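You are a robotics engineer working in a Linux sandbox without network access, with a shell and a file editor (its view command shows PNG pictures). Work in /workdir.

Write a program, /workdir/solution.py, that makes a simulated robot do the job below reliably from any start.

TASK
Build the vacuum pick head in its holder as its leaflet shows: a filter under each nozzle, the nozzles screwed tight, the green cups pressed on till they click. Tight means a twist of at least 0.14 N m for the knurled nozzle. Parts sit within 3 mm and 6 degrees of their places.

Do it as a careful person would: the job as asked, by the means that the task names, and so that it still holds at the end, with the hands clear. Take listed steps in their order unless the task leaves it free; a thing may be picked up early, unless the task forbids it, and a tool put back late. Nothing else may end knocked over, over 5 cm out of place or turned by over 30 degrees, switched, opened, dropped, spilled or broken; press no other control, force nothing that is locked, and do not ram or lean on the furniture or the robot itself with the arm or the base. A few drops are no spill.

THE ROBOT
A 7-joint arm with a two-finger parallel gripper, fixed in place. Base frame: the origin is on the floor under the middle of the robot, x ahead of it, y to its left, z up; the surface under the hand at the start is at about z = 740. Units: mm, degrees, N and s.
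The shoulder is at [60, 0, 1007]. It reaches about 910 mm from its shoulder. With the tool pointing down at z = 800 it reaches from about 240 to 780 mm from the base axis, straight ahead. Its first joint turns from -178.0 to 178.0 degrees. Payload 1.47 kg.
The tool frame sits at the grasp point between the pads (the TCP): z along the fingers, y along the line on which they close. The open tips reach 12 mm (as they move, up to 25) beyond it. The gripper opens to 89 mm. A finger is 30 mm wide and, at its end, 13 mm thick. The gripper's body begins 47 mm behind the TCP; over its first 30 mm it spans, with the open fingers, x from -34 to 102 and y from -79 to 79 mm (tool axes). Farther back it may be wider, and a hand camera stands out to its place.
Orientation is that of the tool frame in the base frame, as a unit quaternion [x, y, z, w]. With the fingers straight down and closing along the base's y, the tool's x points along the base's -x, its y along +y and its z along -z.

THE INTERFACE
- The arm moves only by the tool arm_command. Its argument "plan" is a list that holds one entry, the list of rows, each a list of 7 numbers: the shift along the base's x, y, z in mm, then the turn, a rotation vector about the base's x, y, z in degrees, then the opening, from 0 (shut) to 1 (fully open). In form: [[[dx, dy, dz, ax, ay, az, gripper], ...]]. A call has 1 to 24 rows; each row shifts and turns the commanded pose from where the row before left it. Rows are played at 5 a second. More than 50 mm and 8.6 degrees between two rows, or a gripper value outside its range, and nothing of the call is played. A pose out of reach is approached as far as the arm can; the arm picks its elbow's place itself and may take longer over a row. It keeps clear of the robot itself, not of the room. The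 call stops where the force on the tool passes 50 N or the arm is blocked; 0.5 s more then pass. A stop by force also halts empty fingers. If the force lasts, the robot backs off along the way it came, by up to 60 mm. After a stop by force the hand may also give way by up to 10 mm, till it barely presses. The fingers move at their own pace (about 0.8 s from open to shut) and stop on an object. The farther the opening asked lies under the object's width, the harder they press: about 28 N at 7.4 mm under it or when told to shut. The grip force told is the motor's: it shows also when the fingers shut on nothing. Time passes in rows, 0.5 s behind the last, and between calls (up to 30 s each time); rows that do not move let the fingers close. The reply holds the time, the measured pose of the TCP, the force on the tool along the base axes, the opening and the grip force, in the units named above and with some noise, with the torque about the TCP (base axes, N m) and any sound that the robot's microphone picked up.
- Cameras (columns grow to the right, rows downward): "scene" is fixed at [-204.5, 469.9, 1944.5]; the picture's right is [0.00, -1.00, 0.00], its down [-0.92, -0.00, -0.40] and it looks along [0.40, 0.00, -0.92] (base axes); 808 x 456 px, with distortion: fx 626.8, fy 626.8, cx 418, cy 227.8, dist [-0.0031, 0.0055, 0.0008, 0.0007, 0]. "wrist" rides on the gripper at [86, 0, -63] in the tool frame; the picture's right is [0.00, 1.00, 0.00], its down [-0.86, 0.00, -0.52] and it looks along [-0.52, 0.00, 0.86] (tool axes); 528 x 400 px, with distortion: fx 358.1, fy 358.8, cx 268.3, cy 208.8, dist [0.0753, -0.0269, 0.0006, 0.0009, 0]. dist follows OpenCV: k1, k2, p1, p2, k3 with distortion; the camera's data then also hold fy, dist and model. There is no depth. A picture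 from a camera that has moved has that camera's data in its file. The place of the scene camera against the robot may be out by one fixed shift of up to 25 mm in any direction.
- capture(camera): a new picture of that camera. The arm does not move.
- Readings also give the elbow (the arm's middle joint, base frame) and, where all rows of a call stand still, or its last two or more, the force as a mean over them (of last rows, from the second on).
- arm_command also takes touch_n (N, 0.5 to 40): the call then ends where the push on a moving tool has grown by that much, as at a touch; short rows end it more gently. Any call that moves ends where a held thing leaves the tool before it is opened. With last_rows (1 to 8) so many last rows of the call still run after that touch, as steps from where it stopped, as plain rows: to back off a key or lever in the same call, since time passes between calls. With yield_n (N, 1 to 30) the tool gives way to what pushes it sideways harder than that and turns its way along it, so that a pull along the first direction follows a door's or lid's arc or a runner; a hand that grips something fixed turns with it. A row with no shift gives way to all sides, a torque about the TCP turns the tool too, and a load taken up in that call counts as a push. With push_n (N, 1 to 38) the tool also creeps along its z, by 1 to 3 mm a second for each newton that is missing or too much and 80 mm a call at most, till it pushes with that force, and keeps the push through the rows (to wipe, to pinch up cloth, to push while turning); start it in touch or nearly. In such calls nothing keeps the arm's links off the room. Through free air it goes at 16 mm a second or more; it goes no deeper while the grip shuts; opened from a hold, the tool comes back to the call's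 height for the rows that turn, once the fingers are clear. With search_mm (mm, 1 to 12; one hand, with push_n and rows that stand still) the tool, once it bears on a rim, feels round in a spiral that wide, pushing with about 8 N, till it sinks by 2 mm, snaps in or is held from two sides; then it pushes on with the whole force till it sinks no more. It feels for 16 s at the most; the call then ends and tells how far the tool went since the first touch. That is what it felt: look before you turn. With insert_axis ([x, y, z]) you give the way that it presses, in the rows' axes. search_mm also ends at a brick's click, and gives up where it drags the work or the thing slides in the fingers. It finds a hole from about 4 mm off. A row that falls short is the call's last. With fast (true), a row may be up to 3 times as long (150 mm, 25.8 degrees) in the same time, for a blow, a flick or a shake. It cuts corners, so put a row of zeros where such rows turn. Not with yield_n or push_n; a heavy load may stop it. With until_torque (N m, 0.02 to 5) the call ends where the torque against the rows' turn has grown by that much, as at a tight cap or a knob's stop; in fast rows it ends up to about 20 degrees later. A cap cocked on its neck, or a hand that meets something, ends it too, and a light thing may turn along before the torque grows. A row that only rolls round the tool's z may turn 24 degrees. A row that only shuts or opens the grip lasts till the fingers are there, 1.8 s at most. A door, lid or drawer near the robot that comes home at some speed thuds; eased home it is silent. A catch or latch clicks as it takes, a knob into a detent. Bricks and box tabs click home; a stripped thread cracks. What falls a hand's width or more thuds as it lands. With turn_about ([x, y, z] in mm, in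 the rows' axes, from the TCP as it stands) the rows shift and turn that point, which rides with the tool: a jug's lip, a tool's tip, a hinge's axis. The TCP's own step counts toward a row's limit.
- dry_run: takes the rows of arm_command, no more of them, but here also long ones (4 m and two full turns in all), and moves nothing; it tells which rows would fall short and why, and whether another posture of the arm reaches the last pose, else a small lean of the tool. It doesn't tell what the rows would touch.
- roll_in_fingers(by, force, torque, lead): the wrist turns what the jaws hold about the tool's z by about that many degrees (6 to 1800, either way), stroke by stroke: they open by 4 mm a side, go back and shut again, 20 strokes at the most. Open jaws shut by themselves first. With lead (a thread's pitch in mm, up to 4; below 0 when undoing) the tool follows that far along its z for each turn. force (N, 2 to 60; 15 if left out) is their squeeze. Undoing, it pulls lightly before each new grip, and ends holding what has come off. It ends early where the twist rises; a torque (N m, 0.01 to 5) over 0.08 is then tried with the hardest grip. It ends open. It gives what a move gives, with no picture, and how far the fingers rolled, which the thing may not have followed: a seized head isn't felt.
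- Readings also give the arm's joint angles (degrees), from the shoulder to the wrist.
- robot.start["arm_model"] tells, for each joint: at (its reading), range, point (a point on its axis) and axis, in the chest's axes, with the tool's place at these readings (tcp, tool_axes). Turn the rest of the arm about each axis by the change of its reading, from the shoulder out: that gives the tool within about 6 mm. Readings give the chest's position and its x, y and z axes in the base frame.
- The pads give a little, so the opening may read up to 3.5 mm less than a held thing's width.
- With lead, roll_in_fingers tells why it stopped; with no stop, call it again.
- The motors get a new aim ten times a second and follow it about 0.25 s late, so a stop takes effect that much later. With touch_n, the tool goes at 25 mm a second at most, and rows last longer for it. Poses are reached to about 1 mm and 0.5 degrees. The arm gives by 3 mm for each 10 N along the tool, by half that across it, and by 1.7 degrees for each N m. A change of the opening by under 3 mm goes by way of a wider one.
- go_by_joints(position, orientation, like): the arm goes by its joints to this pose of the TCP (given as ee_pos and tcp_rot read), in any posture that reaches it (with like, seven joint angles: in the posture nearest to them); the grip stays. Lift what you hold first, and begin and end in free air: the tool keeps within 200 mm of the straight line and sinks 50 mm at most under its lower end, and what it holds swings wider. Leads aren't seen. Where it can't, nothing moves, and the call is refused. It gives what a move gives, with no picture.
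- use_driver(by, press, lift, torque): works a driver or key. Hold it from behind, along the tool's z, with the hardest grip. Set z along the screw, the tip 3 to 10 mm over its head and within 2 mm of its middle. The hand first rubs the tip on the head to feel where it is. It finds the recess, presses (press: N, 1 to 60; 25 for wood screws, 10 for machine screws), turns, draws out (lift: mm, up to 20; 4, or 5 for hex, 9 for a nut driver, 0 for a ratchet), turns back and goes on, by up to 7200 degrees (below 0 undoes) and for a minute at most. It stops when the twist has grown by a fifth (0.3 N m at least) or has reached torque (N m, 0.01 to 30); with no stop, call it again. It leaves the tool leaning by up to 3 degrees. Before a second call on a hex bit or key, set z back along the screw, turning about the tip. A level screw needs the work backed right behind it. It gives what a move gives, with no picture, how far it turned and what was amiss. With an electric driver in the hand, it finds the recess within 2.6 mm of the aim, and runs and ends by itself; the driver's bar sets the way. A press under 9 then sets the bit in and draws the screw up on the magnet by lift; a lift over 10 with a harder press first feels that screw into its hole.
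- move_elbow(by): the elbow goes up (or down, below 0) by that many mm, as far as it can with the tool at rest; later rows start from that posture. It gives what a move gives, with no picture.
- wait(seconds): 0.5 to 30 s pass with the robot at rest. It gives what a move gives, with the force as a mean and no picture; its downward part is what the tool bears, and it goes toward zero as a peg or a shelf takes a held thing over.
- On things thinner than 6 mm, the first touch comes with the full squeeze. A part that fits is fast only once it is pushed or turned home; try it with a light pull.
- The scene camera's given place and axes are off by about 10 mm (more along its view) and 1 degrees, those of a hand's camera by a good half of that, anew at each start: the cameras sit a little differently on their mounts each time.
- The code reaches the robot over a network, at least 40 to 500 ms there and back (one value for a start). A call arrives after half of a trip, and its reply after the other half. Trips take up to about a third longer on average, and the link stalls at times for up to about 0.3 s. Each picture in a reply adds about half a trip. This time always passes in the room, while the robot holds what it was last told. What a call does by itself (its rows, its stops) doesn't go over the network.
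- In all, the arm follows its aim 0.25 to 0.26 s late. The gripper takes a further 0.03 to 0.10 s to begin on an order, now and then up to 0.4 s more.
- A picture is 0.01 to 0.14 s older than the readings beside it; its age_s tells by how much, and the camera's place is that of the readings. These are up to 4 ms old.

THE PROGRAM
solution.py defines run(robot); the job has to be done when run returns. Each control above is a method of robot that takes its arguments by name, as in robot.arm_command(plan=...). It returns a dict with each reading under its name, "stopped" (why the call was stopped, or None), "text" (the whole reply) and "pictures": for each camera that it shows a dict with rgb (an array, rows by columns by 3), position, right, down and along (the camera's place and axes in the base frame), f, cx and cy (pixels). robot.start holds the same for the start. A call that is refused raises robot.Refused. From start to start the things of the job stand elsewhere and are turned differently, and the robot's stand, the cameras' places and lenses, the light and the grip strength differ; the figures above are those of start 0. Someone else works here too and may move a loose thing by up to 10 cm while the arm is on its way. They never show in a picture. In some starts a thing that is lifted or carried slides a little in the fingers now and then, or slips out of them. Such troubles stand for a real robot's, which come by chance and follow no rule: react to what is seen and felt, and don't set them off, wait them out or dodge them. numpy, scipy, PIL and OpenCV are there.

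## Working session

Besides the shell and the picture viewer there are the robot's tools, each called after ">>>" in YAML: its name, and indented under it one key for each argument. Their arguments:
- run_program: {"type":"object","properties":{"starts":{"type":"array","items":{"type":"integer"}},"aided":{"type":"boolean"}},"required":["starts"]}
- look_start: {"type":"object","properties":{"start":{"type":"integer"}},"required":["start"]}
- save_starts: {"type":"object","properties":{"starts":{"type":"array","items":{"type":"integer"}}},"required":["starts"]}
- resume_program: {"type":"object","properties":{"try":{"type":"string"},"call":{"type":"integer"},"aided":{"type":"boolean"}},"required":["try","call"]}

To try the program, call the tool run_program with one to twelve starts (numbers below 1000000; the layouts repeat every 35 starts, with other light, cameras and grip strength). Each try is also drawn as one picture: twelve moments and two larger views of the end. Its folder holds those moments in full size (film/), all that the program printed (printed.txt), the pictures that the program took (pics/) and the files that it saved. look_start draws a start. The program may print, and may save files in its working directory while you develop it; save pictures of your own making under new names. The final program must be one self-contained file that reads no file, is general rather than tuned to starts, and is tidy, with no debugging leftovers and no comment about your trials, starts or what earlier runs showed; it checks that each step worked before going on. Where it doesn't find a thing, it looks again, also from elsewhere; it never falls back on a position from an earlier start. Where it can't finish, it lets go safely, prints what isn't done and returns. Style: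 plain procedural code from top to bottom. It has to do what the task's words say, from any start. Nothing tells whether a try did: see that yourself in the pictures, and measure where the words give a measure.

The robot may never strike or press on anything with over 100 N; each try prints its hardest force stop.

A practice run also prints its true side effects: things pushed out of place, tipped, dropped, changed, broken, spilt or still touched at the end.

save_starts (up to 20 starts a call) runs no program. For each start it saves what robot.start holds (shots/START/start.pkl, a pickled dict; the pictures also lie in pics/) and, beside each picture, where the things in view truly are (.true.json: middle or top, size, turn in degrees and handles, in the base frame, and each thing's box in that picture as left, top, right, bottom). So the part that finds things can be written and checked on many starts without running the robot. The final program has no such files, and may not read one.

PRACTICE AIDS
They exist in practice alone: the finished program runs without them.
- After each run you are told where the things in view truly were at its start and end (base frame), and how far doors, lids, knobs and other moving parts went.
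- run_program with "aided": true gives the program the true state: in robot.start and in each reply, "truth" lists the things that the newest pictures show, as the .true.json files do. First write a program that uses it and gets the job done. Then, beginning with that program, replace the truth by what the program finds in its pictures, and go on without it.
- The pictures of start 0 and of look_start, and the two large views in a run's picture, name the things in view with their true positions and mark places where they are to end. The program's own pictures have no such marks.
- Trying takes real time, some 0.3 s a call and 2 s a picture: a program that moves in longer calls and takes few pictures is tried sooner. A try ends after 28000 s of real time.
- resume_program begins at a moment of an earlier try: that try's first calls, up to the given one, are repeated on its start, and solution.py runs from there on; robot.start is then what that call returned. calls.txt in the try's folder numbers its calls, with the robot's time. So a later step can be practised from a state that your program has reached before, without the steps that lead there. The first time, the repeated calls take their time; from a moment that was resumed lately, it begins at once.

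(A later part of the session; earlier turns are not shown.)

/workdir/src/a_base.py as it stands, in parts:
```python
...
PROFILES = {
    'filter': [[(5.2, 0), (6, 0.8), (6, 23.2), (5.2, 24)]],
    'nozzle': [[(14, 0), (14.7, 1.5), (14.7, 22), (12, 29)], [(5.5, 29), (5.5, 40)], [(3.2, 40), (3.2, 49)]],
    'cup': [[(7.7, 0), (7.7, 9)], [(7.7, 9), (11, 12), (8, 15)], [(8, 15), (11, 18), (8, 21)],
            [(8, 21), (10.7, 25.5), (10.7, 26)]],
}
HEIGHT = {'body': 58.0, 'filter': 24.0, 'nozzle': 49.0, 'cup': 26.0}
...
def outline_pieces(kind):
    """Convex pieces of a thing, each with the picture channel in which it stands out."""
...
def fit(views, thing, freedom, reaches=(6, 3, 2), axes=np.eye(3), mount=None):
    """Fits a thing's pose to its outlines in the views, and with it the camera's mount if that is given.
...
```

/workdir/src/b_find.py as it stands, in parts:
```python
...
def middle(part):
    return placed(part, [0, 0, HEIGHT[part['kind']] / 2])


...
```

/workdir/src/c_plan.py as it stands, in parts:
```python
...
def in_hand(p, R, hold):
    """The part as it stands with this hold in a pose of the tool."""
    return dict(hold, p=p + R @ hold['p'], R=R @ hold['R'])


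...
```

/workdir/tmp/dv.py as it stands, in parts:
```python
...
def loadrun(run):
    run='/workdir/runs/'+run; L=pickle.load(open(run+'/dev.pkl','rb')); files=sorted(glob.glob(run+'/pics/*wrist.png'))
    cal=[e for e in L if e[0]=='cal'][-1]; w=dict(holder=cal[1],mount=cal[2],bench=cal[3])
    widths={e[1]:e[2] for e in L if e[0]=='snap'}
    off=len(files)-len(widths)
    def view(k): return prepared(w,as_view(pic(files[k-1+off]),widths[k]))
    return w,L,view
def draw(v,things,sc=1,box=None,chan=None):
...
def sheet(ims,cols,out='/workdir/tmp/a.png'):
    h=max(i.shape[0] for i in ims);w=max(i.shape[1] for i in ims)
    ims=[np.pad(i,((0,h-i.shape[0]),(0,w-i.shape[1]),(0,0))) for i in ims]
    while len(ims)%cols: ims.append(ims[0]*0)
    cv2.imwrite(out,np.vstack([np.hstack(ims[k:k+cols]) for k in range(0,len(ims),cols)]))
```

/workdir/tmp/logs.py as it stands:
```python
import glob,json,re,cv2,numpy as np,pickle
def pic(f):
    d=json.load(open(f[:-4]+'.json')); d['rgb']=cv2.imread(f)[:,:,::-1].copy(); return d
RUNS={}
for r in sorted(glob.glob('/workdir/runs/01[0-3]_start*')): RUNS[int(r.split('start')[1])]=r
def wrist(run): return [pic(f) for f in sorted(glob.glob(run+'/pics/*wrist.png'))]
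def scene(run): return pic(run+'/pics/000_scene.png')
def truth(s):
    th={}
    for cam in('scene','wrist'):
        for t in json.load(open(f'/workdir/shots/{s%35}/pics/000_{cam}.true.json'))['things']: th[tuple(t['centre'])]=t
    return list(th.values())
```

>>> run_program:
  starts: [10,24,27,31,0,11,26,5,14,9,16,33]
  aided: true

```text
start 10: the program crashed; ended at 847 s after 250 calls; force stops 0; side effects: none; picture: runs/016_start10/film.png
truly, at the start (base frame, mm): pick head body middle [544.0, 21.0, 769.0], turned 126.0 degrees; bronze filter middle [395.0, 247.0, 752.0], turned -168.0 degrees; bronze filter middle [594.0, 301.0, 752.0], turned -46.0 degrees; bronze filter middle [590.0, 403.0, 752.0], turned 100.0 degrees; knurled nozzle middle [648.0, 245.0, 764.0], turned 49.0 degrees; suction cup middle [673.0, 195.0, 753.0], turned 31.0 degrees; knurled nozzle middle [337.0, 219.0, 764.0], turned -51.0 degrees; suction cup middle [455.0, 125.0, 753.0], turned 66.0 degrees; knurled nozzle middle [618.0, 334.0, 764.0], turned -43.0 degrees; suction cup middle [670.0, 150.0, 753.0], turned -17.0 degrees; pick head leaflet middle [727.0, 444.0, 873.0], turned -45.0 degrees
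truly, at the end (base frame, mm): pick head body middle [534.0, 251.0, 779.0], turned 135.0 degrees; knurled nozzle middle [494.0, 291.0, 823.0], turned -18.0 degrees; suction cup middle [494.0, 291.0, 851.0], turned 85.0 degrees; knurled nozzle middle [573.0, 211.0, 823.0], turned -95.0 degrees; suction cup middle [534.0, 251.0, 851.0], turned 71.0 degrees; knurled nozzle middle [534.0, 251.0, 823.0], turned -14.0 degrees; suction cup middle [467.0, 146.0, 751.0], turned -149.0 degrees; pick head leaflet middle [727.0, 444.0, 873.0], turned -45.0 degrees
Traceback (most recent call last):
  File "solution.py", line 999, in run
    _run(_Robot(robot))
    ~~~~^^^^^^^^^^^^^^^
  File "solution.py", line 929, in run
    if not build_step(w, kind, k):
           ~~~~~~~~~~^^^^^^^^^^^^
  File "solution.py", line 897, in build_step
    hold = move and pick(w, move)
                    ~~~~^^^^^^^^^
  File "solution.py", line 798, in pick
    part = not travel(w, p - HOVER * R[:, 2], R) and seen_again(w, part, (10, 6, 3, 2))
               ~~~~~~^^^^^^^^^^^^^^^^^^^^^^^^^^^
  File "solution.py", line 942, in g
    r = f(*a, **k)
  File "solution.py", line 688, in travel
    stopped = play(w, poses + [(p, R)])
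  File "solution.py", line 648, in play
    stopped = command(w, 'arm_command', plan=[np.array(rows[k:k + 24]).tolist()], **options)
  File "solution.py", line 942, in g
    r = f(*a, **k)
  File "solution.py", line 634, in command
    w['reply'] = getattr(w['robot'], control)(**arguments)
                 ~~~~~~~~~~~~~~~~~~~~~~~~~~~~^^^^^^^^^^^^^
Refused: row 8 steps farther than a row can; nothing moved

start 24: the program ran to its end; ended at 800 s after 270 calls; force stops 0; side effects: none; picture: runs/016_start24/film.png
truly, at the start (base frame, mm): pick head body middle [159.0, 702.0, 769.0], turned 51.0 degrees; bronze filter middle [247.0, 430.0, 752.0], turned -127.0 degrees; bronze filter middle [392.0, 528.0, 752.0], turned -5.0 degrees; bronze filter middle [191.0, 408.0, 752.0], turned -85.0 degrees; knurled nozzle middle [503.0, 226.0, 764.0], turned -109.0 degrees; suction cup middle [329.0, 228.0, 753.0], turned 51.0 degrees; knurled nozzle middle [456.0, 494.0, 764.0], turned -68.0 degrees; suction cup middle [555.0, 280.0, 753.0], turned -89.0 degrees; knurled nozzle middle [505.0, 384.0, 764.0], turned 30.0 degrees; suction cup middle [354.0, 585.0, 753.0], turned 142.0 degrees
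truly, at the end (base frame, mm): pick head body middle [322.0, 463.0, 779.0], turned 135.0 degrees; knurled nozzle middle [283.0, 502.0, 823.0], turned -4.0 degrees; suction cup middle [322.0, 463.0, 851.0], turned 66.0 degrees; knurled nozzle middle [322.0, 463.0, 823.0], turned -135.0 degrees; suction cup middle [362.0, 423.0, 851.0], turned -46.0 degrees; knurled nozzle middle [362.0, 423.0, 823.0], turned 27.0 degrees; suction cup middle [283.0, 502.0, 851.0], turned 137.0 degrees; pick head leaflet middle [502.0, 646.0, 873.0], turned -47.0 degrees; yellow hose plug middle [-10.0, 737.0, 747.0], turned -135.0 degrees; blue hose plug middle [-36.0, 710.0, 747.0], turned 45.0 degrees

start 27: the program ran to its end; ended at 452 s after 205 calls; force stops 0; side effects: none; picture: runs/016_start27/film.png
truly, at the start (base frame, mm): pick head body middle [289.0, 354.0, 769.0], turned -36.0 degrees; bronze filter middle [216.0, 309.0, 752.0], turned -87.0 degrees; bronze filter middle [125.0, 648.0, 752.0], turned 56.0 degrees; bronze filter middle [351.0, 555.0, 752.0], turned 38.0 degrees; knurled nozzle middle [436.0, 190.0, 764.0], turned 120.0 degrees; suction cup middle [439.0, 349.0, 751.0], turned 71.0 degrees; knurled nozzle middle [146.0, 441.0, 764.0], turned 98.0 degrees; suction cup middle [189.0, 478.0, 753.0], turned 7.0 degrees; knurled nozzle middle [518.0, 420.0, 764.0], turned -164.0 degrees; suction cup middle [386.0, 220.0, 753.0], turned 169.0 degrees
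truly, at the end (base frame, mm): pick head body middle [321.0, 464.0, 779.0], turned -45.0 degrees; bronze filter middle [257.0, 383.0, 746.0], turned -138.0 degrees; bronze filter middle [322.0, 463.0, 810.0], turned 40.0 degrees; bronze filter middle [282.0, 503.0, 810.0], turned 24.0 degrees; knurled nozzle middle [436.0, 190.0, 764.0], turned 120.0 degrees; suction cup middle [439.0, 349.0, 751.0], turned 71.0 degrees; knurled nozzle middle [146.0, 441.0, 764.0], turned 98.0 degrees; suction cup middle [189.0, 478.0, 753.0], turned 7.0 degrees; knurled nozzle middle [518.0, 420.0, 764.0], turned -164.0 degrees; suction cup middle [386.0, 220.0, 753.0], turned 169.0 degrees; pick head leaflet middle [514.0, 629.0, 873.0], turned -43.0 degrees
Not done: filter 2

start 31: the program ran to its end; ended at 1087 s after 411 calls; force stops 0; side effects: none; picture: runs/016_start31/film.png
truly, at the start (base frame, mm): pick head body middle [140.0, 668.0, 769.0], turned 72.0 degrees; bronze filter middle [307.0, 457.0, 752.0], turned 41.0 degrees; bronze filter middle [261.0, 412.0, 752.0], turned -147.0 degrees; bronze filter middle [356.0, 370.0, 752.0], turned -168.0 degrees; knurled nozzle middle [503.0, 556.0, 764.0], turned 37.0 degrees; suction cup middle [416.0, 639.0, 753.0], turned 63.0 degrees; knurled nozzle middle [515.0, 256.0, 764.0], turned 22.0 degrees; suction cup middle [612.0, 510.0, 753.0], turned 32.0 degrees; knurled nozzle middle [376.0, 302.0, 764.0], turned 134.0 degrees; suction cup middle [344.0, 467.0, 753.0], turned -114.0 degrees
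truly, at the end (base frame, mm): pick head body middle [392.0, 534.0, 779.0], turned 135.0 degrees; knurled nozzle middle [432.0, 495.0, 823.0], turned 82.0 degrees; suction cup middle [392.0, 534.0, 851.0], turned 47.0 degrees; knurled nozzle middle [352.0, 574.0, 823.0], turned 88.0 degrees; suction cup middle [352.0, 574.0, 851.0], turned 86.0 degrees; knurled nozzle middle [392.0, 534.0, 823.0], turned 150.0 degrees; suction cup middle [432.0, 495.0, 851.0], turned -110.0 degrees; pick head leaflet middle [631.0, 675.0, 873.0], turned -45.0 degrees

start 0: the program ran to its end; ended at 736 s after 271 calls; force stops 0; side effects: none; picture: runs/016_start0/film.png
truly, at the start (base frame, mm): pick head body middle [338.0, 554.0, 769.0], turned 28.0 degrees; bronze filter middle [177.0, 493.0, 752.0], turned 95.0 degrees; bronze filter middle [314.0, 670.0, 752.0], turned -174.0 degrees; bronze filter middle [79.0, 463.0, 752.0], turned -160.0 degrees; knurled nozzle middle [217.0, 421.0, 764.0], turned -98.0 degrees; suction cup middle [306.0, 317.0, 753.0], turned 79.0 degrees; knurled nozzle middle [152.0, 533.0, 764.0], turned -14.0 degrees; suction cup middle [207.0, 347.0, 753.0], turned 164.0 degrees; knurled nozzle middle [463.0, 511.0, 764.0], turned -110.0 degrees; suction cup middle [357.0, 424.0, 763.0], turned -150.0 degrees
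truly, at the end (base frame, mm): pick head body middle [286.0, 499.0, 779.0], turned 135.0 degrees; knurled nozzle middle [326.0, 459.0, 823.0], turned -104.0 degrees; suction cup middle [247.0, 538.0, 851.0], turned 114.0 degrees; knurled nozzle middle [286.0, 499.0, 823.0], turned -119.0 degrees; suction cup middle [286.0, 499.0, 851.0], turned 160.0 degrees; knurled nozzle middle [247.0, 538.0, 823.0], turned -114.0 degrees; suction cup middle [326.0, 459.0, 851.0], turned -15.0 degrees; pick head leaflet middle [480.0, 692.0, 873.0], turned -45.0 degrees

start 11: the program ran to its end; ended at 1002 s after 454 calls; force stops 0; side effects: none; picture: runs/016_start11/film.png
truly, at the start (base frame, mm): pick head body middle [411.0, 363.0, 769.0], turned -80.0 degrees; bronze filter middle [518.0, 550.0, 752.0], turned 41.0 degrees; bronze filter middle [288.0, 512.0, 752.0], turned -106.0 degrees; bronze filter middle [105.0, 617.0, 752.0], turned 127.0 degrees; knurled nozzle middle [220.0, 512.0, 764.0], turned 65.0 degrees; suction cup middle [413.0, 495.0, 763.0], turned -169.0 degrees; knurled nozzle middle [291.0, 436.0, 764.0], turned 17.0 degrees; suction cup middle [258.0, 471.0, 753.0], turned -129.0 degrees; knurled nozzle middle [639.0, 552.0, 764.0], turned -74.0 degrees; suction cup middle [386.0, 665.0, 753.0], turned 99.0 degrees
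truly, at the end (base frame, mm): pick head body middle [357.0, 570.0, 779.0], turned -45.0 degrees; bronze filter middle [397.0, 531.0, 810.0], turned 77.0 degrees; knurled nozzle middle [317.0, 609.0, 823.0], turned 79.0 degrees; suction cup middle [413.0, 495.0, 763.0], turned -169.0 degrees; knurled nozzle middle [357.0, 570.0, 823.0], turned -47.0 degrees; suction cup middle [258.0, 471.0, 753.0], turned -129.0 degrees; knurled nozzle middle [639.0, 552.0, 764.0], turned -74.0 degrees; suction cup middle [386.0, 665.0, 753.0], turned 99.0 degrees; pick head leaflet middle [471.0, 791.0, 873.0], turned -46.0 degrees; yellow hose plug middle [25.0, 843.0, 747.0], turned -135.0 degrees; blue hose plug middle [-1.0, 816.0, 747.0], turned 45.0 degrees
Not done: nozzle 2

start 26: the program ran to its end; ended at 479 s after 205 calls; force stops 0; side effects: none; picture: runs/016_start26/film.png
truly, at the start (base frame, mm): pick head body middle [118.0, 583.0, 769.0], turned 74.0 degrees; bronze filter middle [284.0, 311.0, 752.0], turned -92.0 degrees; bronze filter middle [118.0, 401.0, 752.0], turned 52.0 degrees; bronze filter middle [224.0, 658.0, 752.0], turned -169.0 degrees; knurled nozzle middle [385.0, 134.0, 764.0], turned 7.0 degrees; suction cup middle [421.0, 280.0, 753.0], turned -70.0 degrees; knurled nozzle middle [171.0, 384.0, 764.0], turned 0.0 degrees; suction cup middle [285.0, 485.0, 763.0], turned 171.0 degrees; knurled nozzle middle [354.0, 237.0, 764.0], turned 161.0 degrees; suction cup middle [406.0, 388.0, 753.0], turned -102.0 degrees; pick head leaflet middle [502.0, 523.0, 873.0], turned -48.0 degrees
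truly, at the end (base frame, mm): pick head body middle [287.0, 427.0, 779.0], turned -45.0 degrees; bronze filter middle [247.0, 467.0, 810.0], turned -78.0 degrees; bronze filter middle [287.0, 427.0, 810.0], turned 36.0 degrees; bronze filter middle [209.0, 655.0, 746.0], turned 98.0 degrees; knurled nozzle middle [385.0, 134.0, 764.0], turned 7.0 degrees; suction cup middle [421.0, 280.0, 753.0], turned -70.0 degrees; knurled nozzle middle [171.0, 384.0, 764.0], turned 0.0 degrees; suction cup middle [285.0, 485.0, 763.0], turned 171.0 degrees; knurled nozzle middle [354.0, 237.0, 764.0], turned 161.0 degrees; suction cup middle [406.0, 388.0, 753.0], turned -102.0 degrees; pick head leaflet middle [502.0, 523.0, 873.0], turned -48.0 degrees
Not done: filter 2

start 5: the program ran to its end; ended at 1717 s after 727 calls; force stops 0; side effects: none; picture: runs/016_start5/film.png
truly, at the start (base frame, mm): pick head body middle [273.0, 449.0, 769.0], turned -168.0 degrees; bronze filter middle [409.0, 301.0, 752.0], turned -151.0 degrees; bronze filter middle [492.0, 475.0, 752.0], turned 79.0 degrees; bronze filter middle [141.0, 604.0, 752.0], turned 148.0 degrees; knurled nozzle middle [459.0, 583.0, 764.0], turned 22.0 degrees; suction cup middle [542.0, 485.0, 753.0], turned -84.0 degrees; knurled nozzle middle [620.0, 423.0, 764.0], turned -67.0 degrees; suction cup middle [473.0, 320.0, 753.0], turned 175.0 degrees; knurled nozzle middle [689.0, 398.0, 764.0], turned -3.0 degrees; suction cup middle [536.0, 403.0, 753.0], turned -164.0 degrees; blue hose plug middle [34.0, 710.0, 747.0], turned 45.0 degrees; yellow hose plug middle [61.0, 737.0, 747.0], turned -135.0 degrees
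truly, at the end (base frame, mm): pick head body middle [393.0, 463.0, 779.0], turned -45.0 degrees; bronze filter middle [432.0, 423.0, 810.0], turned -147.0 degrees; knurled nozzle middle [353.0, 502.0, 823.0], turned 18.0 degrees; suction cup middle [542.0, 485.0, 753.0], turned -84.0 degrees; knurled nozzle middle [393.0, 463.0, 823.0], turned -30.0 degrees; suction cup middle [473.0, 320.0, 753.0], turned 175.0 degrees; knurled nozzle middle [689.0, 398.0, 764.0], turned -3.0 degrees; suction cup middle [536.0, 403.0, 753.0], turned -164.0 degrees; pick head leaflet middle [575.0, 665.0, 873.0], turned -45.0 degrees; yellow hose plug middle [61.0, 737.0, 747.0], turned -135.0 degrees; blue hose plug middle [34.0, 710.0, 747.0], turned 45.0 degrees
Not done: nozzle 2

start 14: the program ran to its end; ended at 775 s after 288 calls; force stops 0; side effects: none; picture: runs/016_start14/film.png
truly, at the start (base frame, mm): pick head body middle [191.0, 463.0, 769.0], turned 105.0 degrees; bronze filter middle [57.0, 458.0, 752.0], turned 104.0 degrees; bronze filter middle [306.0, 387.0, 752.0], turned -162.0 degrees; bronze filter middle [40.0, 661.0, 752.0], turned 106.0 degrees; knurled nozzle middle [342.0, 502.0, 764.0], turned 3.0 degrees; suction cup middle [101.0, 476.0, 753.0], turned 27.0 degrees; knurled nozzle middle [343.0, 632.0, 764.0], turned 15.0 degrees; suction cup middle [278.0, 680.0, 753.0], turned -134.0 degrees; knurled nozzle middle [166.0, 654.0, 764.0], turned -75.0 degrees; suction cup middle [351.0, 410.0, 753.0], turned -141.0 degrees; pick head leaflet middle [200.0, 829.0, 873.0], turned 0.0 degrees
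truly, at the end (base frame, mm): pick head body middle [199.0, 555.0, 779.0], turned 0.0 degrees; knurled nozzle middle [255.0, 555.0, 823.0], turned 32.0 degrees; suction cup middle [143.0, 555.0, 851.0], turned -11.0 degrees; knurled nozzle middle [199.0, 555.0, 823.0], turned 23.0 degrees; suction cup middle [255.0, 555.0, 851.0], turned 105.0 degrees; knurled nozzle middle [143.0, 555.0, 823.0], turned -117.0 degrees; suction cup middle [199.0, 555.0, 851.0], turned -121.0 degrees; pick head leaflet middle [200.0, 829.0, 873.0], turned 0.0 degrees; yellow hose plug middle [-228.0, 514.0, 747.0], turned -90.0 degrees; blue hose plug middle [-228.0, 476.0, 747.0], turned 90.0 degrees

start 9: the program ran to its end; ended at 984 s after 326 calls; force stops 0; side effects: none; picture: runs/016_start9/film.png
truly, at the start (base frame, mm): pick head body middle [294.0, 454.0, 769.0], turned -49.0 degrees; bronze filter middle [206.0, 523.0, 752.0], turned 170.0 degrees; bronze filter middle [234.0, 796.0, 752.0], turned 67.0 degrees; bronze filter middle [555.0, 517.0, 752.0], turned -123.0 degrees; knurled nozzle middle [384.0, 372.0, 764.0], turned 49.0 degrees; suction cup middle [452.0, 327.0, 753.0], turned 14.0 degrees; knurled nozzle middle [403.0, 295.0, 764.0], turned -88.0 degrees; suction cup middle [524.0, 258.0, 753.0], turned -76.0 degrees; knurled nozzle middle [567.0, 467.0, 764.0], turned -149.0 degrees; suction cup middle [498.0, 560.0, 753.0], turned 156.0 degrees; blue hose plug middle [-22.0, 724.0, 747.0], turned 45.0 degrees; yellow hose plug middle [6.0, 753.0, 747.0], turned 45.0 degrees
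truly, at the end (base frame, mm): pick head body middle [393.0, 533.0, 779.0], turned -45.0 degrees; knurled nozzle middle [433.0, 494.0, 823.0], turned 94.0 degrees; suction cup middle [353.0, 573.0, 851.0], turned 58.0 degrees; knurled nozzle middle [393.0, 533.0, 823.0], turned -73.0 degrees; suction cup middle [393.0, 533.0, 851.0], turned -50.0 degrees; knurled nozzle middle [353.0, 573.0, 823.0], turned -95.0 degrees; suction cup middle [433.0, 494.0, 851.0], turned 112.0 degrees; pick head leaflet middle [537.0, 756.0, 873.0], turned -46.0 degrees

start 16: the program ran to its end; ended at 808 s after 266 calls; force stops 0; side effects: none; picture: runs/016_start16/film.png
truly, at the start (base frame, mm): pick head body middle [216.0, 360.0, 769.0], turned 124.0 degrees; bronze filter middle [443.0, 353.0, 752.0], turned -120.0 degrees; bronze filter middle [415.0, 292.0, 752.0], turned -106.0 degrees; bronze filter middle [371.0, 311.0, 752.0], turned -104.0 degrees; knurled nozzle middle [455.0, 524.0, 764.0], turned -153.0 degrees; suction cup middle [553.0, 547.0, 753.0], turned 34.0 degrees; knurled nozzle middle [588.0, 374.0, 764.0], turned 100.0 degrees; suction cup middle [575.0, 311.0, 753.0], turned 153.0 degrees; knurled nozzle middle [642.0, 321.0, 764.0], turned 25.0 degrees; suction cup middle [679.0, 533.0, 753.0], turned 119.0 degrees; yellow hose plug middle [72.0, 414.0, 747.0], turned -90.0 degrees; blue hose plug middle [72.0, 376.0, 747.0], turned 90.0 degrees; yellow hose plug middle [72.0, 336.0, 747.0], turned 90.0 degrees; blue hose plug middle [72.0, 296.0, 747.0], turned 90.0 degrees
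truly, at the end (base frame, mm): pick head body middle [500.0, 455.0, 779.0], turned 0.0 degrees; knurled nozzle middle [500.0, 455.0, 823.0], turned 166.0 degrees; suction cup middle [444.0, 455.0, 851.0], turned 42.0 degrees; knurled nozzle middle [556.0, 456.0, 823.0], turned 83.0 degrees; suction cup middle [500.0, 455.0, 851.0], turned 173.0 degrees; knurled nozzle middle [444.0, 455.0, 823.0], turned 35.0 degrees; suction cup middle [556.0, 456.0, 851.0], turned 118.0 degrees; pick head leaflet middle [435.0, 708.0, 873.0], turned -5.0 degrees; yellow hose plug middle [72.0, 414.0, 747.0], turned -90.0 degrees; blue hose plug middle [72.0, 376.0, 747.0], turned 90.0 degrees; yellow hose plug middle [72.0, 336.0, 747.0], turned 90.0 degrees

start 33: the program ran to its end; ended at 757 s after 247 calls; force stops 0; side effects: none; picture: runs/016_start33/film.png
truly, at the start (base frame, mm): pick head body middle [531.0, 522.0, 769.0], turned 95.0 degrees; bronze filter middle [427.0, 679.0, 752.0], turned 32.0 degrees; bronze filter middle [187.0, 563.0, 752.0], turned 39.0 degrees; bronze filter middle [420.0, 413.0, 752.0], turned -142.0 degrees; knurled nozzle middle [450.0, 326.0, 764.0], turned -174.0 degrees; suction cup middle [385.0, 350.0, 753.0], turned -136.0 degrees; knurled nozzle middle [551.0, 386.0, 764.0], turned 70.0 degrees; suction cup middle [731.0, 411.0, 753.0], turned -22.0 degrees; knurled nozzle middle [666.0, 329.0, 764.0], turned -106.0 degrees; suction cup middle [406.0, 277.0, 753.0], turned -12.0 degrees
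truly, at the end (base frame, mm): pick head body middle [428.0, 498.0, 779.0], turned 135.0 degrees; knurled nozzle middle [468.0, 459.0, 823.0], turned -118.0 degrees; suction cup middle [389.0, 538.0, 851.0], turned -105.0 degrees; knurled nozzle middle [428.0, 498.0, 823.0], turned 84.0 degrees; suction cup middle [468.0, 459.0, 851.0], turned -7.0 degrees; knurled nozzle middle [389.0, 538.0, 823.0], turned 10.0 degrees; suction cup middle [429.0, 498.0, 851.0], turned 2.0 degrees; pick head leaflet middle [621.0, 692.0, 873.0], turned -45.0 degrees; yellow hose plug middle [96.0, 772.0, 747.0], turned -135.0 degrees; blue hose plug middle [70.0, 746.0, 747.0], turned 45.0 degrees
```

```bash
cd /workdir; for s in 27 26; do echo == $s; grep -v "aim\|seen.*[01]\.[0-9][0-9]$" runs/016_start$s/dev.txt | cut -c1-200 | sed 's/the force on the tool changed.*/TOUCH/' | tail -n +12; done; for s in 11 5; do echo == $s; grep -n "travel\|LOST\|NONE\|False" runs/016_start$s/dev.txt | cut -c1-200 | head -8; done
```

```text
== 27
[72 p24]      true [ 0.4  0.3 -0.5] {'size': [12.0, 12.0, 24.0], 'yaw': 56.0, 'tilt': 1, 'foot_top_z': [740.0, 764.0]}
[76 p25]   held [-1.3 -0.  39.7] d [0.1 0.1 0. ] [ 0.1  0.5 -0. ] 0.98 62
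[76 p25]      true [ 1.   1.1 -1. ] {'size': [12.0, 12.0, 24.0], 'yaw': 41.0, 'tilt': 1, 'foot_top_z': [828.0, 852.0]}
[78 p25]     arm_command {'touch_n': 5} t 157.5 [322.9 463.8 845.4] F [-0.4, -1.6, 0.7] w 12.1 stopped in row 11: TOUCH
[79 p25]     arm_command {'push_n': 10, 'search_mm': 4, 'insert_axis': [0, 0, -1]} t 161.7 [322.4 463.  836.5] F [0.9, -0.1, 1.4] w 12.1 stopped in row 2: it sank and bears again, or is held from two 
[79 p25]  put filter True [ 0.3 -0.4 -0.8]
[82 p26]  sits True [ 0.6 -0.4  0.7] 0.54
[82 p26] plan filter c6 t0 [-0.  0. 41.] ['0', '0'] 
[90 p29]   held [-1.1  0.  41. ] d [-0.1  0.3  0.1] [ 0.   0.2 -0. ] 1.00 59
[90 p29]      true [ 1.2  1.2 -0.5] {'size': [12.0, 12.0, 24.0], 'yaw': -87.0, 'tilt': 0, 'foot_top_z': [740.0, 764.0]}
[92 p29]     arm_command {} t 185.3 [276.6 488.1 868.4] F [-0.7, 0.1, -0.9] w 0.0 stopped in row 13: the held thing left the tool; the commanded pose is ['heard: thud']
[92 p29]    travel stopped in row 13: the held thing left the tool; the command [282.1 503.8 868.6] [276.3 488.7 868.9] [ 44.2  19.9  23.9 110.2 -10.3  51.9   8.8]
[92 p29]  put filter False [ -5.7 -15.1  30.3]
[125 p40] parts f[248 392 745]az0.0 f[350 555 739] n[145 441 739] n[435 190 739] n[518 421 739] c[188 479 739] c[451 344 751]az-0.0 c[386 220 739]
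[126 p40]     go_by_joints {} t 250.8 [ 280.2  551.8 1017.6] F [0.6, 0.3, 0.7] w 88.5 None []
[126 p40] plan filter c6 t0 [-0.  0. 41.] ['0', '0'] 
[134 p43]   held [-1.  -0.  40.5] d [-0.2  0.1  0.3] [ 0.   0.8 -0. ] 1.00 59
[134 p43]      true [ 0.4  0.9 -0.5] {'size': [12.0, 12.0, 24.0], 'yaw': 38.0, 'tilt': 0, 'foot_top_z': [740.0, 764.0]}
[137 p44]   held [-1.  -0.  40.5] d [0.2 0.1 0. ] [ 0.1  0.9 -0. ] 1.00 60
[137 p44]      true [ 0.8  0.3 -0.7] {'size': [12.0, 12.0, 24.0], 'yaw': 23.0, 'tilt': 1, 'foot_top_z': [827.0, 851.0]}
[140 p44]     arm_command {'touch_n': 5} t 279.1 [282.  502.8 846. ] F [0.9, -0.3, 0.4] w 11.7 stopped in row 12: TOUCH
[141 p44]     arm_command {'push_n': 10, 'search_mm': 4, 'insert_axis': [0, 0, -1]} t 282.1 [281.4 503.1 837.6] F [-0.1, -1.4, 0.9] w 11.7 stopped in row 2: it sank and bears again, or is held from tw
[141 p44]  put filter True [-0.9  0.1 -0.2]
[144 p45]  sits True [-0.9  0.3 -0.5] 0.60
[144 p45] plan filter NONE 1
[157 p49]     go_by_joints {} t 338.9 [ 555.6  260.1 1018.5] F [-0.1, -0.5, 0.6] w 88.9 None []
[172 p54]     go_by_joints {} t 366.6 [259.6 526.3 980.8] F [0.4, -0.1, -0.1] w 88.9 None []
[178 p56] parts f[264 374 745]az-0.0 n[145 440 739] n[518 421 739] n[435 190 739] c[188 479 739] c[451 344 751]az-0.0 c[386 220 739]
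[178 p56] plan filter NONE 1
[205 p67] parts f[264 375 746]az-0.0 n[145 441 739] n[518 421 739] n[435 190 739] c[188 479 739] c[451 344 751]az-0.0 c[386 220 739]
[205 p67] plan filter NONE 1
== 26
[66 p21] body [0.3 0.  9.9] -0.15 deg 0.84
[66 p21] plan filter c6 t0 [-0.  0. 41.] ['0', '0'] 
[75 p24]   held [-1.5  0.  42.1] d [-0.9 -0.   0.6] [-0.   0.1 -0. ] 1.00 64
[75 p24]      true [ 0.9 -1.4 -0.4] {'size': [12.0, 12.0, 24.0], 'yaw': 52.0, 'tilt': 0, 'foot_top_z': [740.0, 764.0]}
[79 p25]   held [-1.5  0.  42.1] d [-0.8 -0.1  0.9] [-0.   1.4  0. ] 1.00 63
[79 p25]      true [ 0.5 -0.9 -0.1] {'size': [12.0, 12.0, 24.0], 'yaw': 36.0, 'tilt': 0, 'foot_top_z': [828.0, 852.0]}
[82 p25]     arm_command {'touch_n': 5} t 164.9 [287.3 428.8 847.3] F [-0.3, 0.3, 0.3] w 12.0 stopped in row 11: TOUCH
[83 p25]     arm_command {'push_n': 10, 'search_mm': 4, 'insert_axis': [0, 0, -1]} t 182.6 [287.9 428.2 837.5] F [-1.5, 0.7, 6.8] w 12.0 None []
[83 p25]  put filter True [ 1.1  0.2 -1.8]
[86 p26]  sits True [ 0.9 -0.5  0.6] 0.50
[86 p26] plan filter c6 t0 [-0.  0. 41.] ['0', '0'] 
[95 p29]   held [ 0.   0.  41.9] d [-0.8 -0.1  1.1] [-0.   0.7  0. ] 0.93 67
[95 p29]      true [ 0.7 -0.3 -0.4] {'size': [12.0, 12.0, 24.0], 'yaw': -169.0, 'tilt': 0, 'foot_top_z': [740.0, 764.0]}
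[97 p29]     arm_command {} t 207.7 [234.6 572.3 870.7] F [1.4, 0.2, 0.7] w 0.0 stopped in row 8: the held thing left the tool; the commanded pose is  []
[97 p29]    travel stopped in row 8: the held thing left the tool; the commande [247.6 466.5 869.5] [235.3 571.7 870.7] [61.3 30.5 14.4 92.6 -8.5 57.8  5.1]
[97 p29]  put filter False [-12.3 105.3  31.2]
[126 p40] parts f[197 653 746]az-0.0 f[284 310 740] n[171 383 740] n[386 133 740] n[354 236 740] c[285 485 750] c[407 388 740] c[421 279 740]
[126 p40] plan filter c6 t0 [-0.  0. 41.] ['0', '0'] 
[136 p43]   held [ 0.9  0.  40.9] d [-0.6 -0.4  0.5] [ 0.1 -0.3 -0. ] 1.00 63
[136 p43]      true [ 0.4 -1.3 -0.4] {'size': [12.0, 12.0, 24.0], 'yaw': -93.0, 'tilt': 1, 'foot_top_z': [740.0, 764.0]}
[139 p44]   held [ 0.9  0.  40.9] d [ 0.4 -0.1  2. ] [-0.   0.1  0. ] 1.00 63
[139 p44]      true [ 1.2 -0.8  1.7] {'size': [12.0, 12.0, 24.0], 'yaw': -81.0, 'tilt': 1, 'foot_top_z': [826.0, 850.0]}
[142 p44]     arm_command {'touch_n': 5} t 297.2 [246.9 465.5 840.3] F [-0.2, -0.1, 1.0] w 11.8 stopped in row 17: TOUCH
[143 p44]     arm_command {'push_n': 10, 'search_mm': 4, 'insert_axis': [0, 0, -1]} t 314.5 [247.5 464.  838.6] F [-6.4, 8.3, 6.6] w 12.0 None []
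[143 p44]  put filter True [ 0.9 -1.5  0.4]
[146 p45]  sits True [-0.2 -0.2  0.3] 0.67
[146 p45] plan filter NONE 1
[175 p56] parts f[198 653 746]az-0.0 n[171 383 740] n[386 133 740] n[354 236 740] c[285 485 750] c[407 388 740] c[421 279 740]
[175 p56] plan filter NONE 1
[205 p67] parts f[197 653 746]az-0.0 n[171 383 740] n[386 133 740] n[354 236 740] c[285 485 750] c[407 388 740] c[421 279 740]
[205 p67] plan filter NONE 1
== 11
74:[175 p49]  sits False [0.5 0.3 2.5] 0.73
77:[182 p51]   seen nozzle [639.7 551.6 738.1] LOST
81:[220 p64]   seen nozzle [640.  551.9 738.1] LOST
85:[259 p77]   seen nozzle [640.4 551.9 738.1] LOST
89:[302 p90]   seen nozzle [639.8 551.8 738.1] LOST
93:[341 p103]   seen nozzle [640.1 552.2 738.1] LOST
97:[381 p116]   seen nozzle [639.8 551.9 738.1] LOST
101:[420 p129]   seen nozzle [640.2 551.7 738.1] LOST
== 5
54:[140 p41]   seen nozzle [619.3 423.4 739.2] LOST
58:[182 p54]   seen nozzle [619.5 423.4 739.2] LOST
62:[225 p67]   seen nozzle [619.1 423.2 739.2] LOST
66:[264 p80]   seen nozzle [619.5 423.6 739.2] LOST
72:[307 p93]   seen nozzle [619.2 423.4 739.2] LOST
93:[372 p111]   seen nozzle [688.  397.5 739.2] LOST
111:[436 p129]   seen nozzle [687.9 397.5 739.2] LOST
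115:[476 p142]   seen nozzle [688.  397.4 739.2] LOST
```

```bash
cd /workdir; cat > tmp/lg.sh <<'E'
#!/bin/sh
# lg.sh run [from-pattern]
sed 's/stopped in row [0-9]*: //; s/the force on the tool changed by as much as was ask/TOUCH/; s/arm_command //; s/.push_n.: 10, .search_mm.: 4, .insert_axis.: .0, 0, -1./SEARCH/; s/it sank and bears.*/SANK/; s/.size.: \[[^]]*\], //; s/, .foot_top_z.*//; s/roll_in_fingers {[^}]*}/ROLL/; s/the twist at the wrist rose to the torque asked for/TIGHT/; s/  */ /g' /workdir/runs/$1/dev.txt | sed -n "/${2:-holder}/,\$p" | cut -c1-170
E
chmod +x tmp/lg.sh; tmp/lg.sh 016_start24 "STAGE"; tmp/lg.sh 016_start31 "STAGE" | grep -v "seen.*0\.[0-9][0-9]$"; cd tmp; python3 - <<'E'
from dv import *
ims=[]
for run,ks in(('016_start11',(49,50,51)),('016_start5',(41,110,111))):
  w,L,view=loadrun(run)
  for e in L:
    if e[0] in('seen','sits') and e[1] in ks:
        v=view(e[1]); r=fit([v],e[2],[4,4,.02,.02,.02,.02],(10,6,3,2)) if e[0]=='seen' else e[3]; print(e[1],r['score'],r['bias'],r['p']-e[2]['p'])
        ims.append(draw(v,[r],1.7,(middle(e[2]),100)))
sheet(ims,3)
E
```

```text
[228 p67] plan cup c70 t-120 [ 4. 0. 13.7] ['60', '30'] STAGE
[231 p68] seen cup [555.3 280.7 766.5] [-1.3 -0.6 -0. ] 0.99
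[234 p69] seen cup [554.1 280.1 766.5] [ 0. -0.2 0. ] 0.99
[236 p70] held [ 4. 0. 13.4] d [-0.2 -0.1 0.2] [ 0. -0.4 0. ] 0.83 109
[236 p70] true [-0.1 0.8 0.9] {'yaw': -89.0, 'tilt': 180
[243 p70] go_by_joints {} t 727.7 [356.5 498.7 980. ] F [0.7, -0.1, 1.0] w 31.7 None []
[243 p70] plan cup c30 t-40 [ 2.9 0. 37.2] ['50', '40'] 
[246 p71] seen cup [358.2 283.1 751.5] [-1.9 2.4 0. ] 0.96
[249 p72] seen cup [356.3 285.5 751.5] [-0.3 -0.1 0. ] 0.55
[251 p73] held [ 3.8 -0. 37. ] d [ 1.2 -0.2 -0.9] [ 0. -2.9 -0. ] 0.80 138
[251 p73] true [0.1 1. 0.8] {'yaw': -60.0, 'tilt': 90
[255 p74] held [ 3.8 -0. 37. ] d [ 0.4 -0.3 -0.1] [-0.1 -2. 0.1] 0.88 140
[255 p74] true [0.1 1.1 1.3] {'yaw': -48.0, 'tilt': 0
[256 p74] aim [-0.1 0.3 -0. ] [175.3 -78.1 -92.3 77.7 -38.6 97.9 80.5]
[257 p74] {'touch_n': 12} t 757.3 [382.8 421.5 870.3] F [0.7, -2.3, 9.2] w 20.6 None ['heard: snap']
[258 p74] {SEARCH} t 774.1 [390.1 414.3 869.4] F [-3.6, 4.2, 6.8] w 20.6 None ['out of reach, approached as far as the arm can: row 2 (row 2: joint 1 at its end (1 is at 
[258 p74] put cup True [ 7.6 -5.2 1.4]
[261 p75] sits True [ 0.5 -0.1 2. ] 0.98
[262 p75] {} t 779.9 [425.1 404.2 907.3] F [1.0, -0.3, -0.1] w 31.4 None ['out of reach, approached as far as the arm can: row 1 (row 1: joint 1 at its end (1 is at the s
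[263 p75] {} t 781.4 [410.9 425.1 924.4] F [0.4, 1.2, -0.7] w 31.4 None ['out of reach, approached as far as the arm can: row 4 (row 4: joint 1 at its end (1 is at the sh
[263 p75] travel the arm fell short [357.4 499.3 980. ] [410.9 426. 923.9] [175.7 -73.2 -89.6 75.9 -43.1 98.4 71.4]
[264 p75] go_by_joints {} t 785.3 [411.3 425.1 924.1] F [0.3, -1.0, -1.0] w 31.4 None []
[270 p78] body [0.7 0.8 9.1] -0.17 deg 0.62
[363 p106] plan cup c73 t-120 [ 4. 0. 13.7] ['60', '30'] STAGE
[367 p107] seen cup [344.3 467. 765.6] [ 0.4 0.1 -0. ] 1.00
[372 p109] held [ 3.9 -0. 13. ] d [ 0.1 -0.1 -0. ] [-0.1 -0.3 -0.1] 0.80 113
[372 p109] true [ 0. -0.6 -0.7] {'yaw': -114.0, 'tilt': 180
[381 p109] go_by_joints {} t 1026.7 [416.8 551. 980.1] F [-0.6, -0.4, -0.4] w 31.6 None []
[381 p109] plan cup c31 t60 [-10. 0. 32.2] ['30', '60'] 
[388 p111] seen cup [302.3 428.9 750.6] [-0.8 0. 0. ] 1.00
[390 p112] held [-11.1 0. 31.9] d [-0.2 -0.1 -0.2] [ 0. -0.4 0. ] 1.00 91
[390 p112] true [-0.2 1. 0.8] {'yaw': -92.0, 'tilt': 90
[395 p113] held [-11.1 0. 31.9] d [-0.6 -0. -0.3] [ 0. -2.1 0. ] 1.00 94
[395 p113] true [ 0.1 -0.4 -1.1] {'yaw': -110.0, 'tilt': 1
[397 p113] aim [-0.3 0.3 0.3] [ -0.5 50.9 67.4 134.5 27.8 -51.9 -59.4]
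[398 p113] {'touch_n': 12} t 1059.9 [419.4 476. 863. ] F [0.6, -0.7, 4.5] w 21.0 None ['heard: snap']
[398 p113] put cup True [ 0.3 -0.4 0.4]
[401 p114] sits True [0.2 0. 0.9] 0.95
[403 p114] go_by_joints {} t 1069.7 [416.7 553.3 980.8] F [-0.4, 0.0, -0.4] w 31.9 None []
[411 p117] body [-0.2 0.5 10. ] 0.22 deg 0.62
49 0.7338129496402878 [-0.04  0.  ] [0.49 0.32 2.54]
50 0.6985294117647058 [-0.9  0. ] [-0.77 -0.35 -0.  ]
51 0.3829787234042553 [-0.02  0.  ] [-0.2   0.15 -0.  ]
41 0.48258706467661694 [0.33 0.  ] [0.13 0.15 0.  ]
110 0.656934306569343 [0.7 0. ] [-1.09 -0.02  0.  ]
111 0.4393939393939394 [0.64 0.  ] [0.26 0.31 0.  ]
```

View /workdir/tmp/a.png

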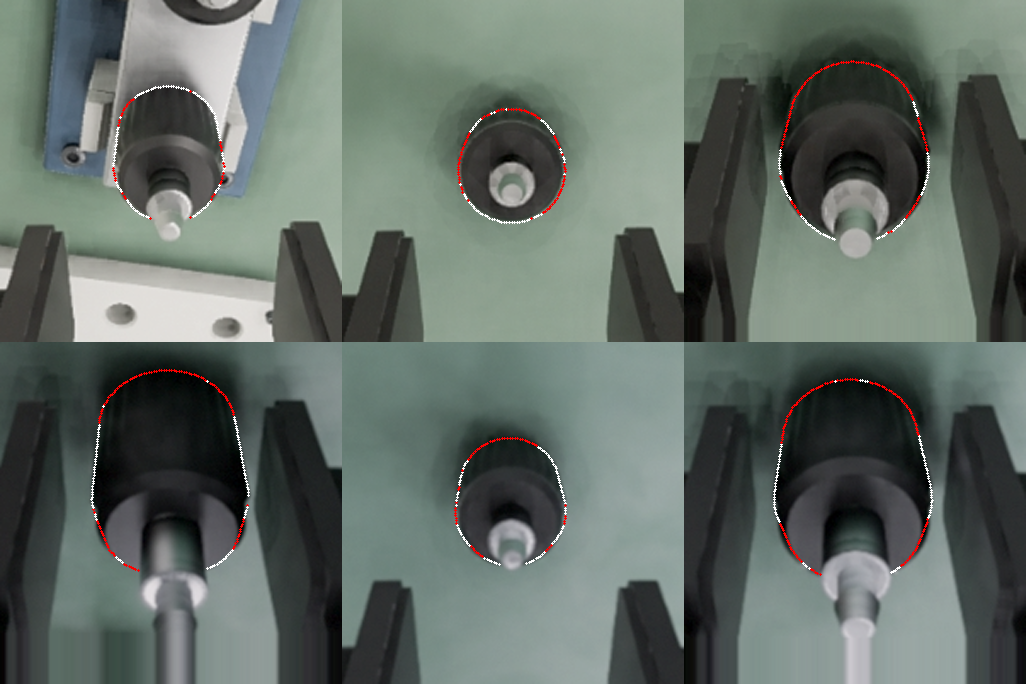

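```bash
cd /workdir/tmp; cat > q3.py <<'E'
from dv import *
import os
errs={k:[] for k in HEIGHT}
for run in sorted(os.listdir('/workdir/runs')):
  if not run.startswith(sys.argv[1]): continue
  w,L,view=loadrun(run); S={e[1]:e for e in L if e[0]=='snap'}; H=[e for e in L if e[0]=='held']
  for a,b in zip(H,H[1:]):
    if b[1]!=a[1]+1: continue
    out=[]
    for e in(a,b):
        v=view(e[1]); x=in_hand(v['p'],v['R'],e[2]); T=[t for t in S[e[1]][3] or [] if x['kind'] in t['name']]
        t=min(T,key=lambda t:np.linalg.norm(t['centre']-middle(x)))
        out.append(((t['centre']-middle(x))@v['R'],t.get('tilt',0),(middle(e[3])-middle(x))@v['R'],(Rotation.from_matrix(e[3]['R']@x['R'].T).as_rotvec(degrees=True)@v['R'])[1],v['R'][2]))
    d=out[1][0]-out[0][0]
    if np.linalg.norm(d)>1.7 or out[1][1]>2: print(run[4:],x['kind'],a[1],'true',d.round(1),'tilt',out[1][1],'mine',(out[1][2]-out[0][2]).round(1),'%.1f'%(out[1][3]-out[0][3]),'up',out[1][4].round(1))
    else: errs[x['kind']].append([*out[0][2],out[0][3],*out[1][2],out[1][3]])
for k,e in errs.items(): e=np.array(e); print(k,len(e),e.mean(0),e.std(0),abs(e).max(0),sep='\n  ')
E
python3 q3.py 016
cat > q4.py <<'E'
from dv import *
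from scipy.optimize import minimize
items=[]
for s in(24,31,0,14,9,16,33,5,11):
  w,L,view=loadrun('016_start%d'%s)
  for e in L:
    if e[0] in('sits','seen') and e[3] and e[3]['kind']=='nozzle': items.append((view(e[1]),e[3]))
items=items[::2]; print(len(items))
def sc(P):
    PROFILES['nozzle'][0]=P; outline_pieces.cache_clear()
    R=[fit([v],p,[2,2,.02,.02,.02,.02],(4,2)) for v,p in items]
    return np.mean([np.nansum(np.exp(-r['miss']**2))/len(r['miss']) for r in R]),np.mean([r['score'] for r in R]),np.mean([r['bias'][0] for r in R])
print(sc(PROFILES['nozzle'][0]))
for r in(14.7,15):
 for z in(23,24.5,26):
  for r3 in (12,13):
    print(r,z,r3,np.array(sc([(14,0),(r,1.5),(r,z),(r3,29)])))
E
python3 q4.py
```

```text
start0 nozzle 42 true [-1.2 -1.   0.7] tilt 0 mine [ 0.3  0.  -0.4] -0.9 up [ 0.  0. -1.]
start16 body 17 true [0.6 1.  5.1] tilt 0 mine [ 0.5 -0.1  2.4] 0.8 up [-0.  0. -1.]
start16 nozzle 47 true [-0.3 -0.8  4.3] tilt 1 mine [0.1 0.1 3.6] -0.6 up [-0. -0. -1.]
start24 nozzle 47 true [-0.9 -1.5  0.1] tilt 0 mine [-0.1  0.   0.2] -1.1 up [ 0.  0. -1.]
start26 filter 43 true [0.7 0.5 2.2] tilt 1 mine [0.9 0.2 1.5] 0.4 up [ 0. -0. -1.]
start31 cup 112 true [ 0.3 -1.4 -1.9] tilt 1 mine [-0.2  0.   0.3] -1.7 up [ 0.9 -0.  -0.5]
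start33 nozzle 47 true [-0.1 -2.3  0.3] tilt 1 mine [-0.4 -0.1  0.3] -0.8 up [ 0.  0. -1.]
body
  11
  [-0.09  0.09  1.11  0.46  0.11  0.05 -1.11 -0.24]
  [0.31 0.19 0.83 0.88 0.57 0.36 1.11 0.88]
  [0.72 0.4  2.19 1.75 1.21 0.55 3.51 1.76]
filter
  33
  [-0.59  0.04  0.62  0.6  -0.56  0.04  0.69  0.82]
  [0.26 0.14 0.23 1.07 0.39 0.15 0.31 0.82]
  [0.97 0.32 1.25 3.01 1.13 0.38 1.52 2.39]
nozzle
  24
  [ 0.06 -0.06 -0.66  2.64 -0.11 -0.03 -0.56  2.64]
  [1.04 0.18 0.68 1.5  0.52 0.14 0.26 0.77]
  [3.18 0.44 2.69 5.64 1.51 0.34 1.19 3.97]
cup
  22
  [ 0.66 -0.02 -1.03 -0.37 -0.01 -0.05 -0.36  0.74]
  [0.73 0.18 0.8  2.92 0.61 0.16 0.63 1.2 ]
  [ 2.63  0.42  2.43 10.85  1.92  0.35  2.86  2.2 ]
49
(np.float64(0.6441335537552904), np.float64(0.7216563041039828), np.float64(0.37621800598389266))
14.7 23 12 [0.64 0.71 0.32]
14.7 23 13 [ 0.68  0.76 -0.25]
14.7 24.5 12 [0.63 0.71 0.18]
14.7 24.5 13 [ 0.65  0.73 -0.31]
14.7 26 12 [ 0.61  0.69 -0.22]
14.7 26 13 [ 0.61  0.69 -0.45]
15 23 12 [ 0.59  0.67 -0.1 ]
15 23 13 [ 0.67  0.74 -0.61]
15 24.5 12 [ 0.6   0.67 -0.31]
15 24.5 13 [ 0.64  0.71 -0.67]
15 26 12 [ 0.58  0.65 -0.75]
15 26 13 [ 0.6   0.67 -0.9 ]
```

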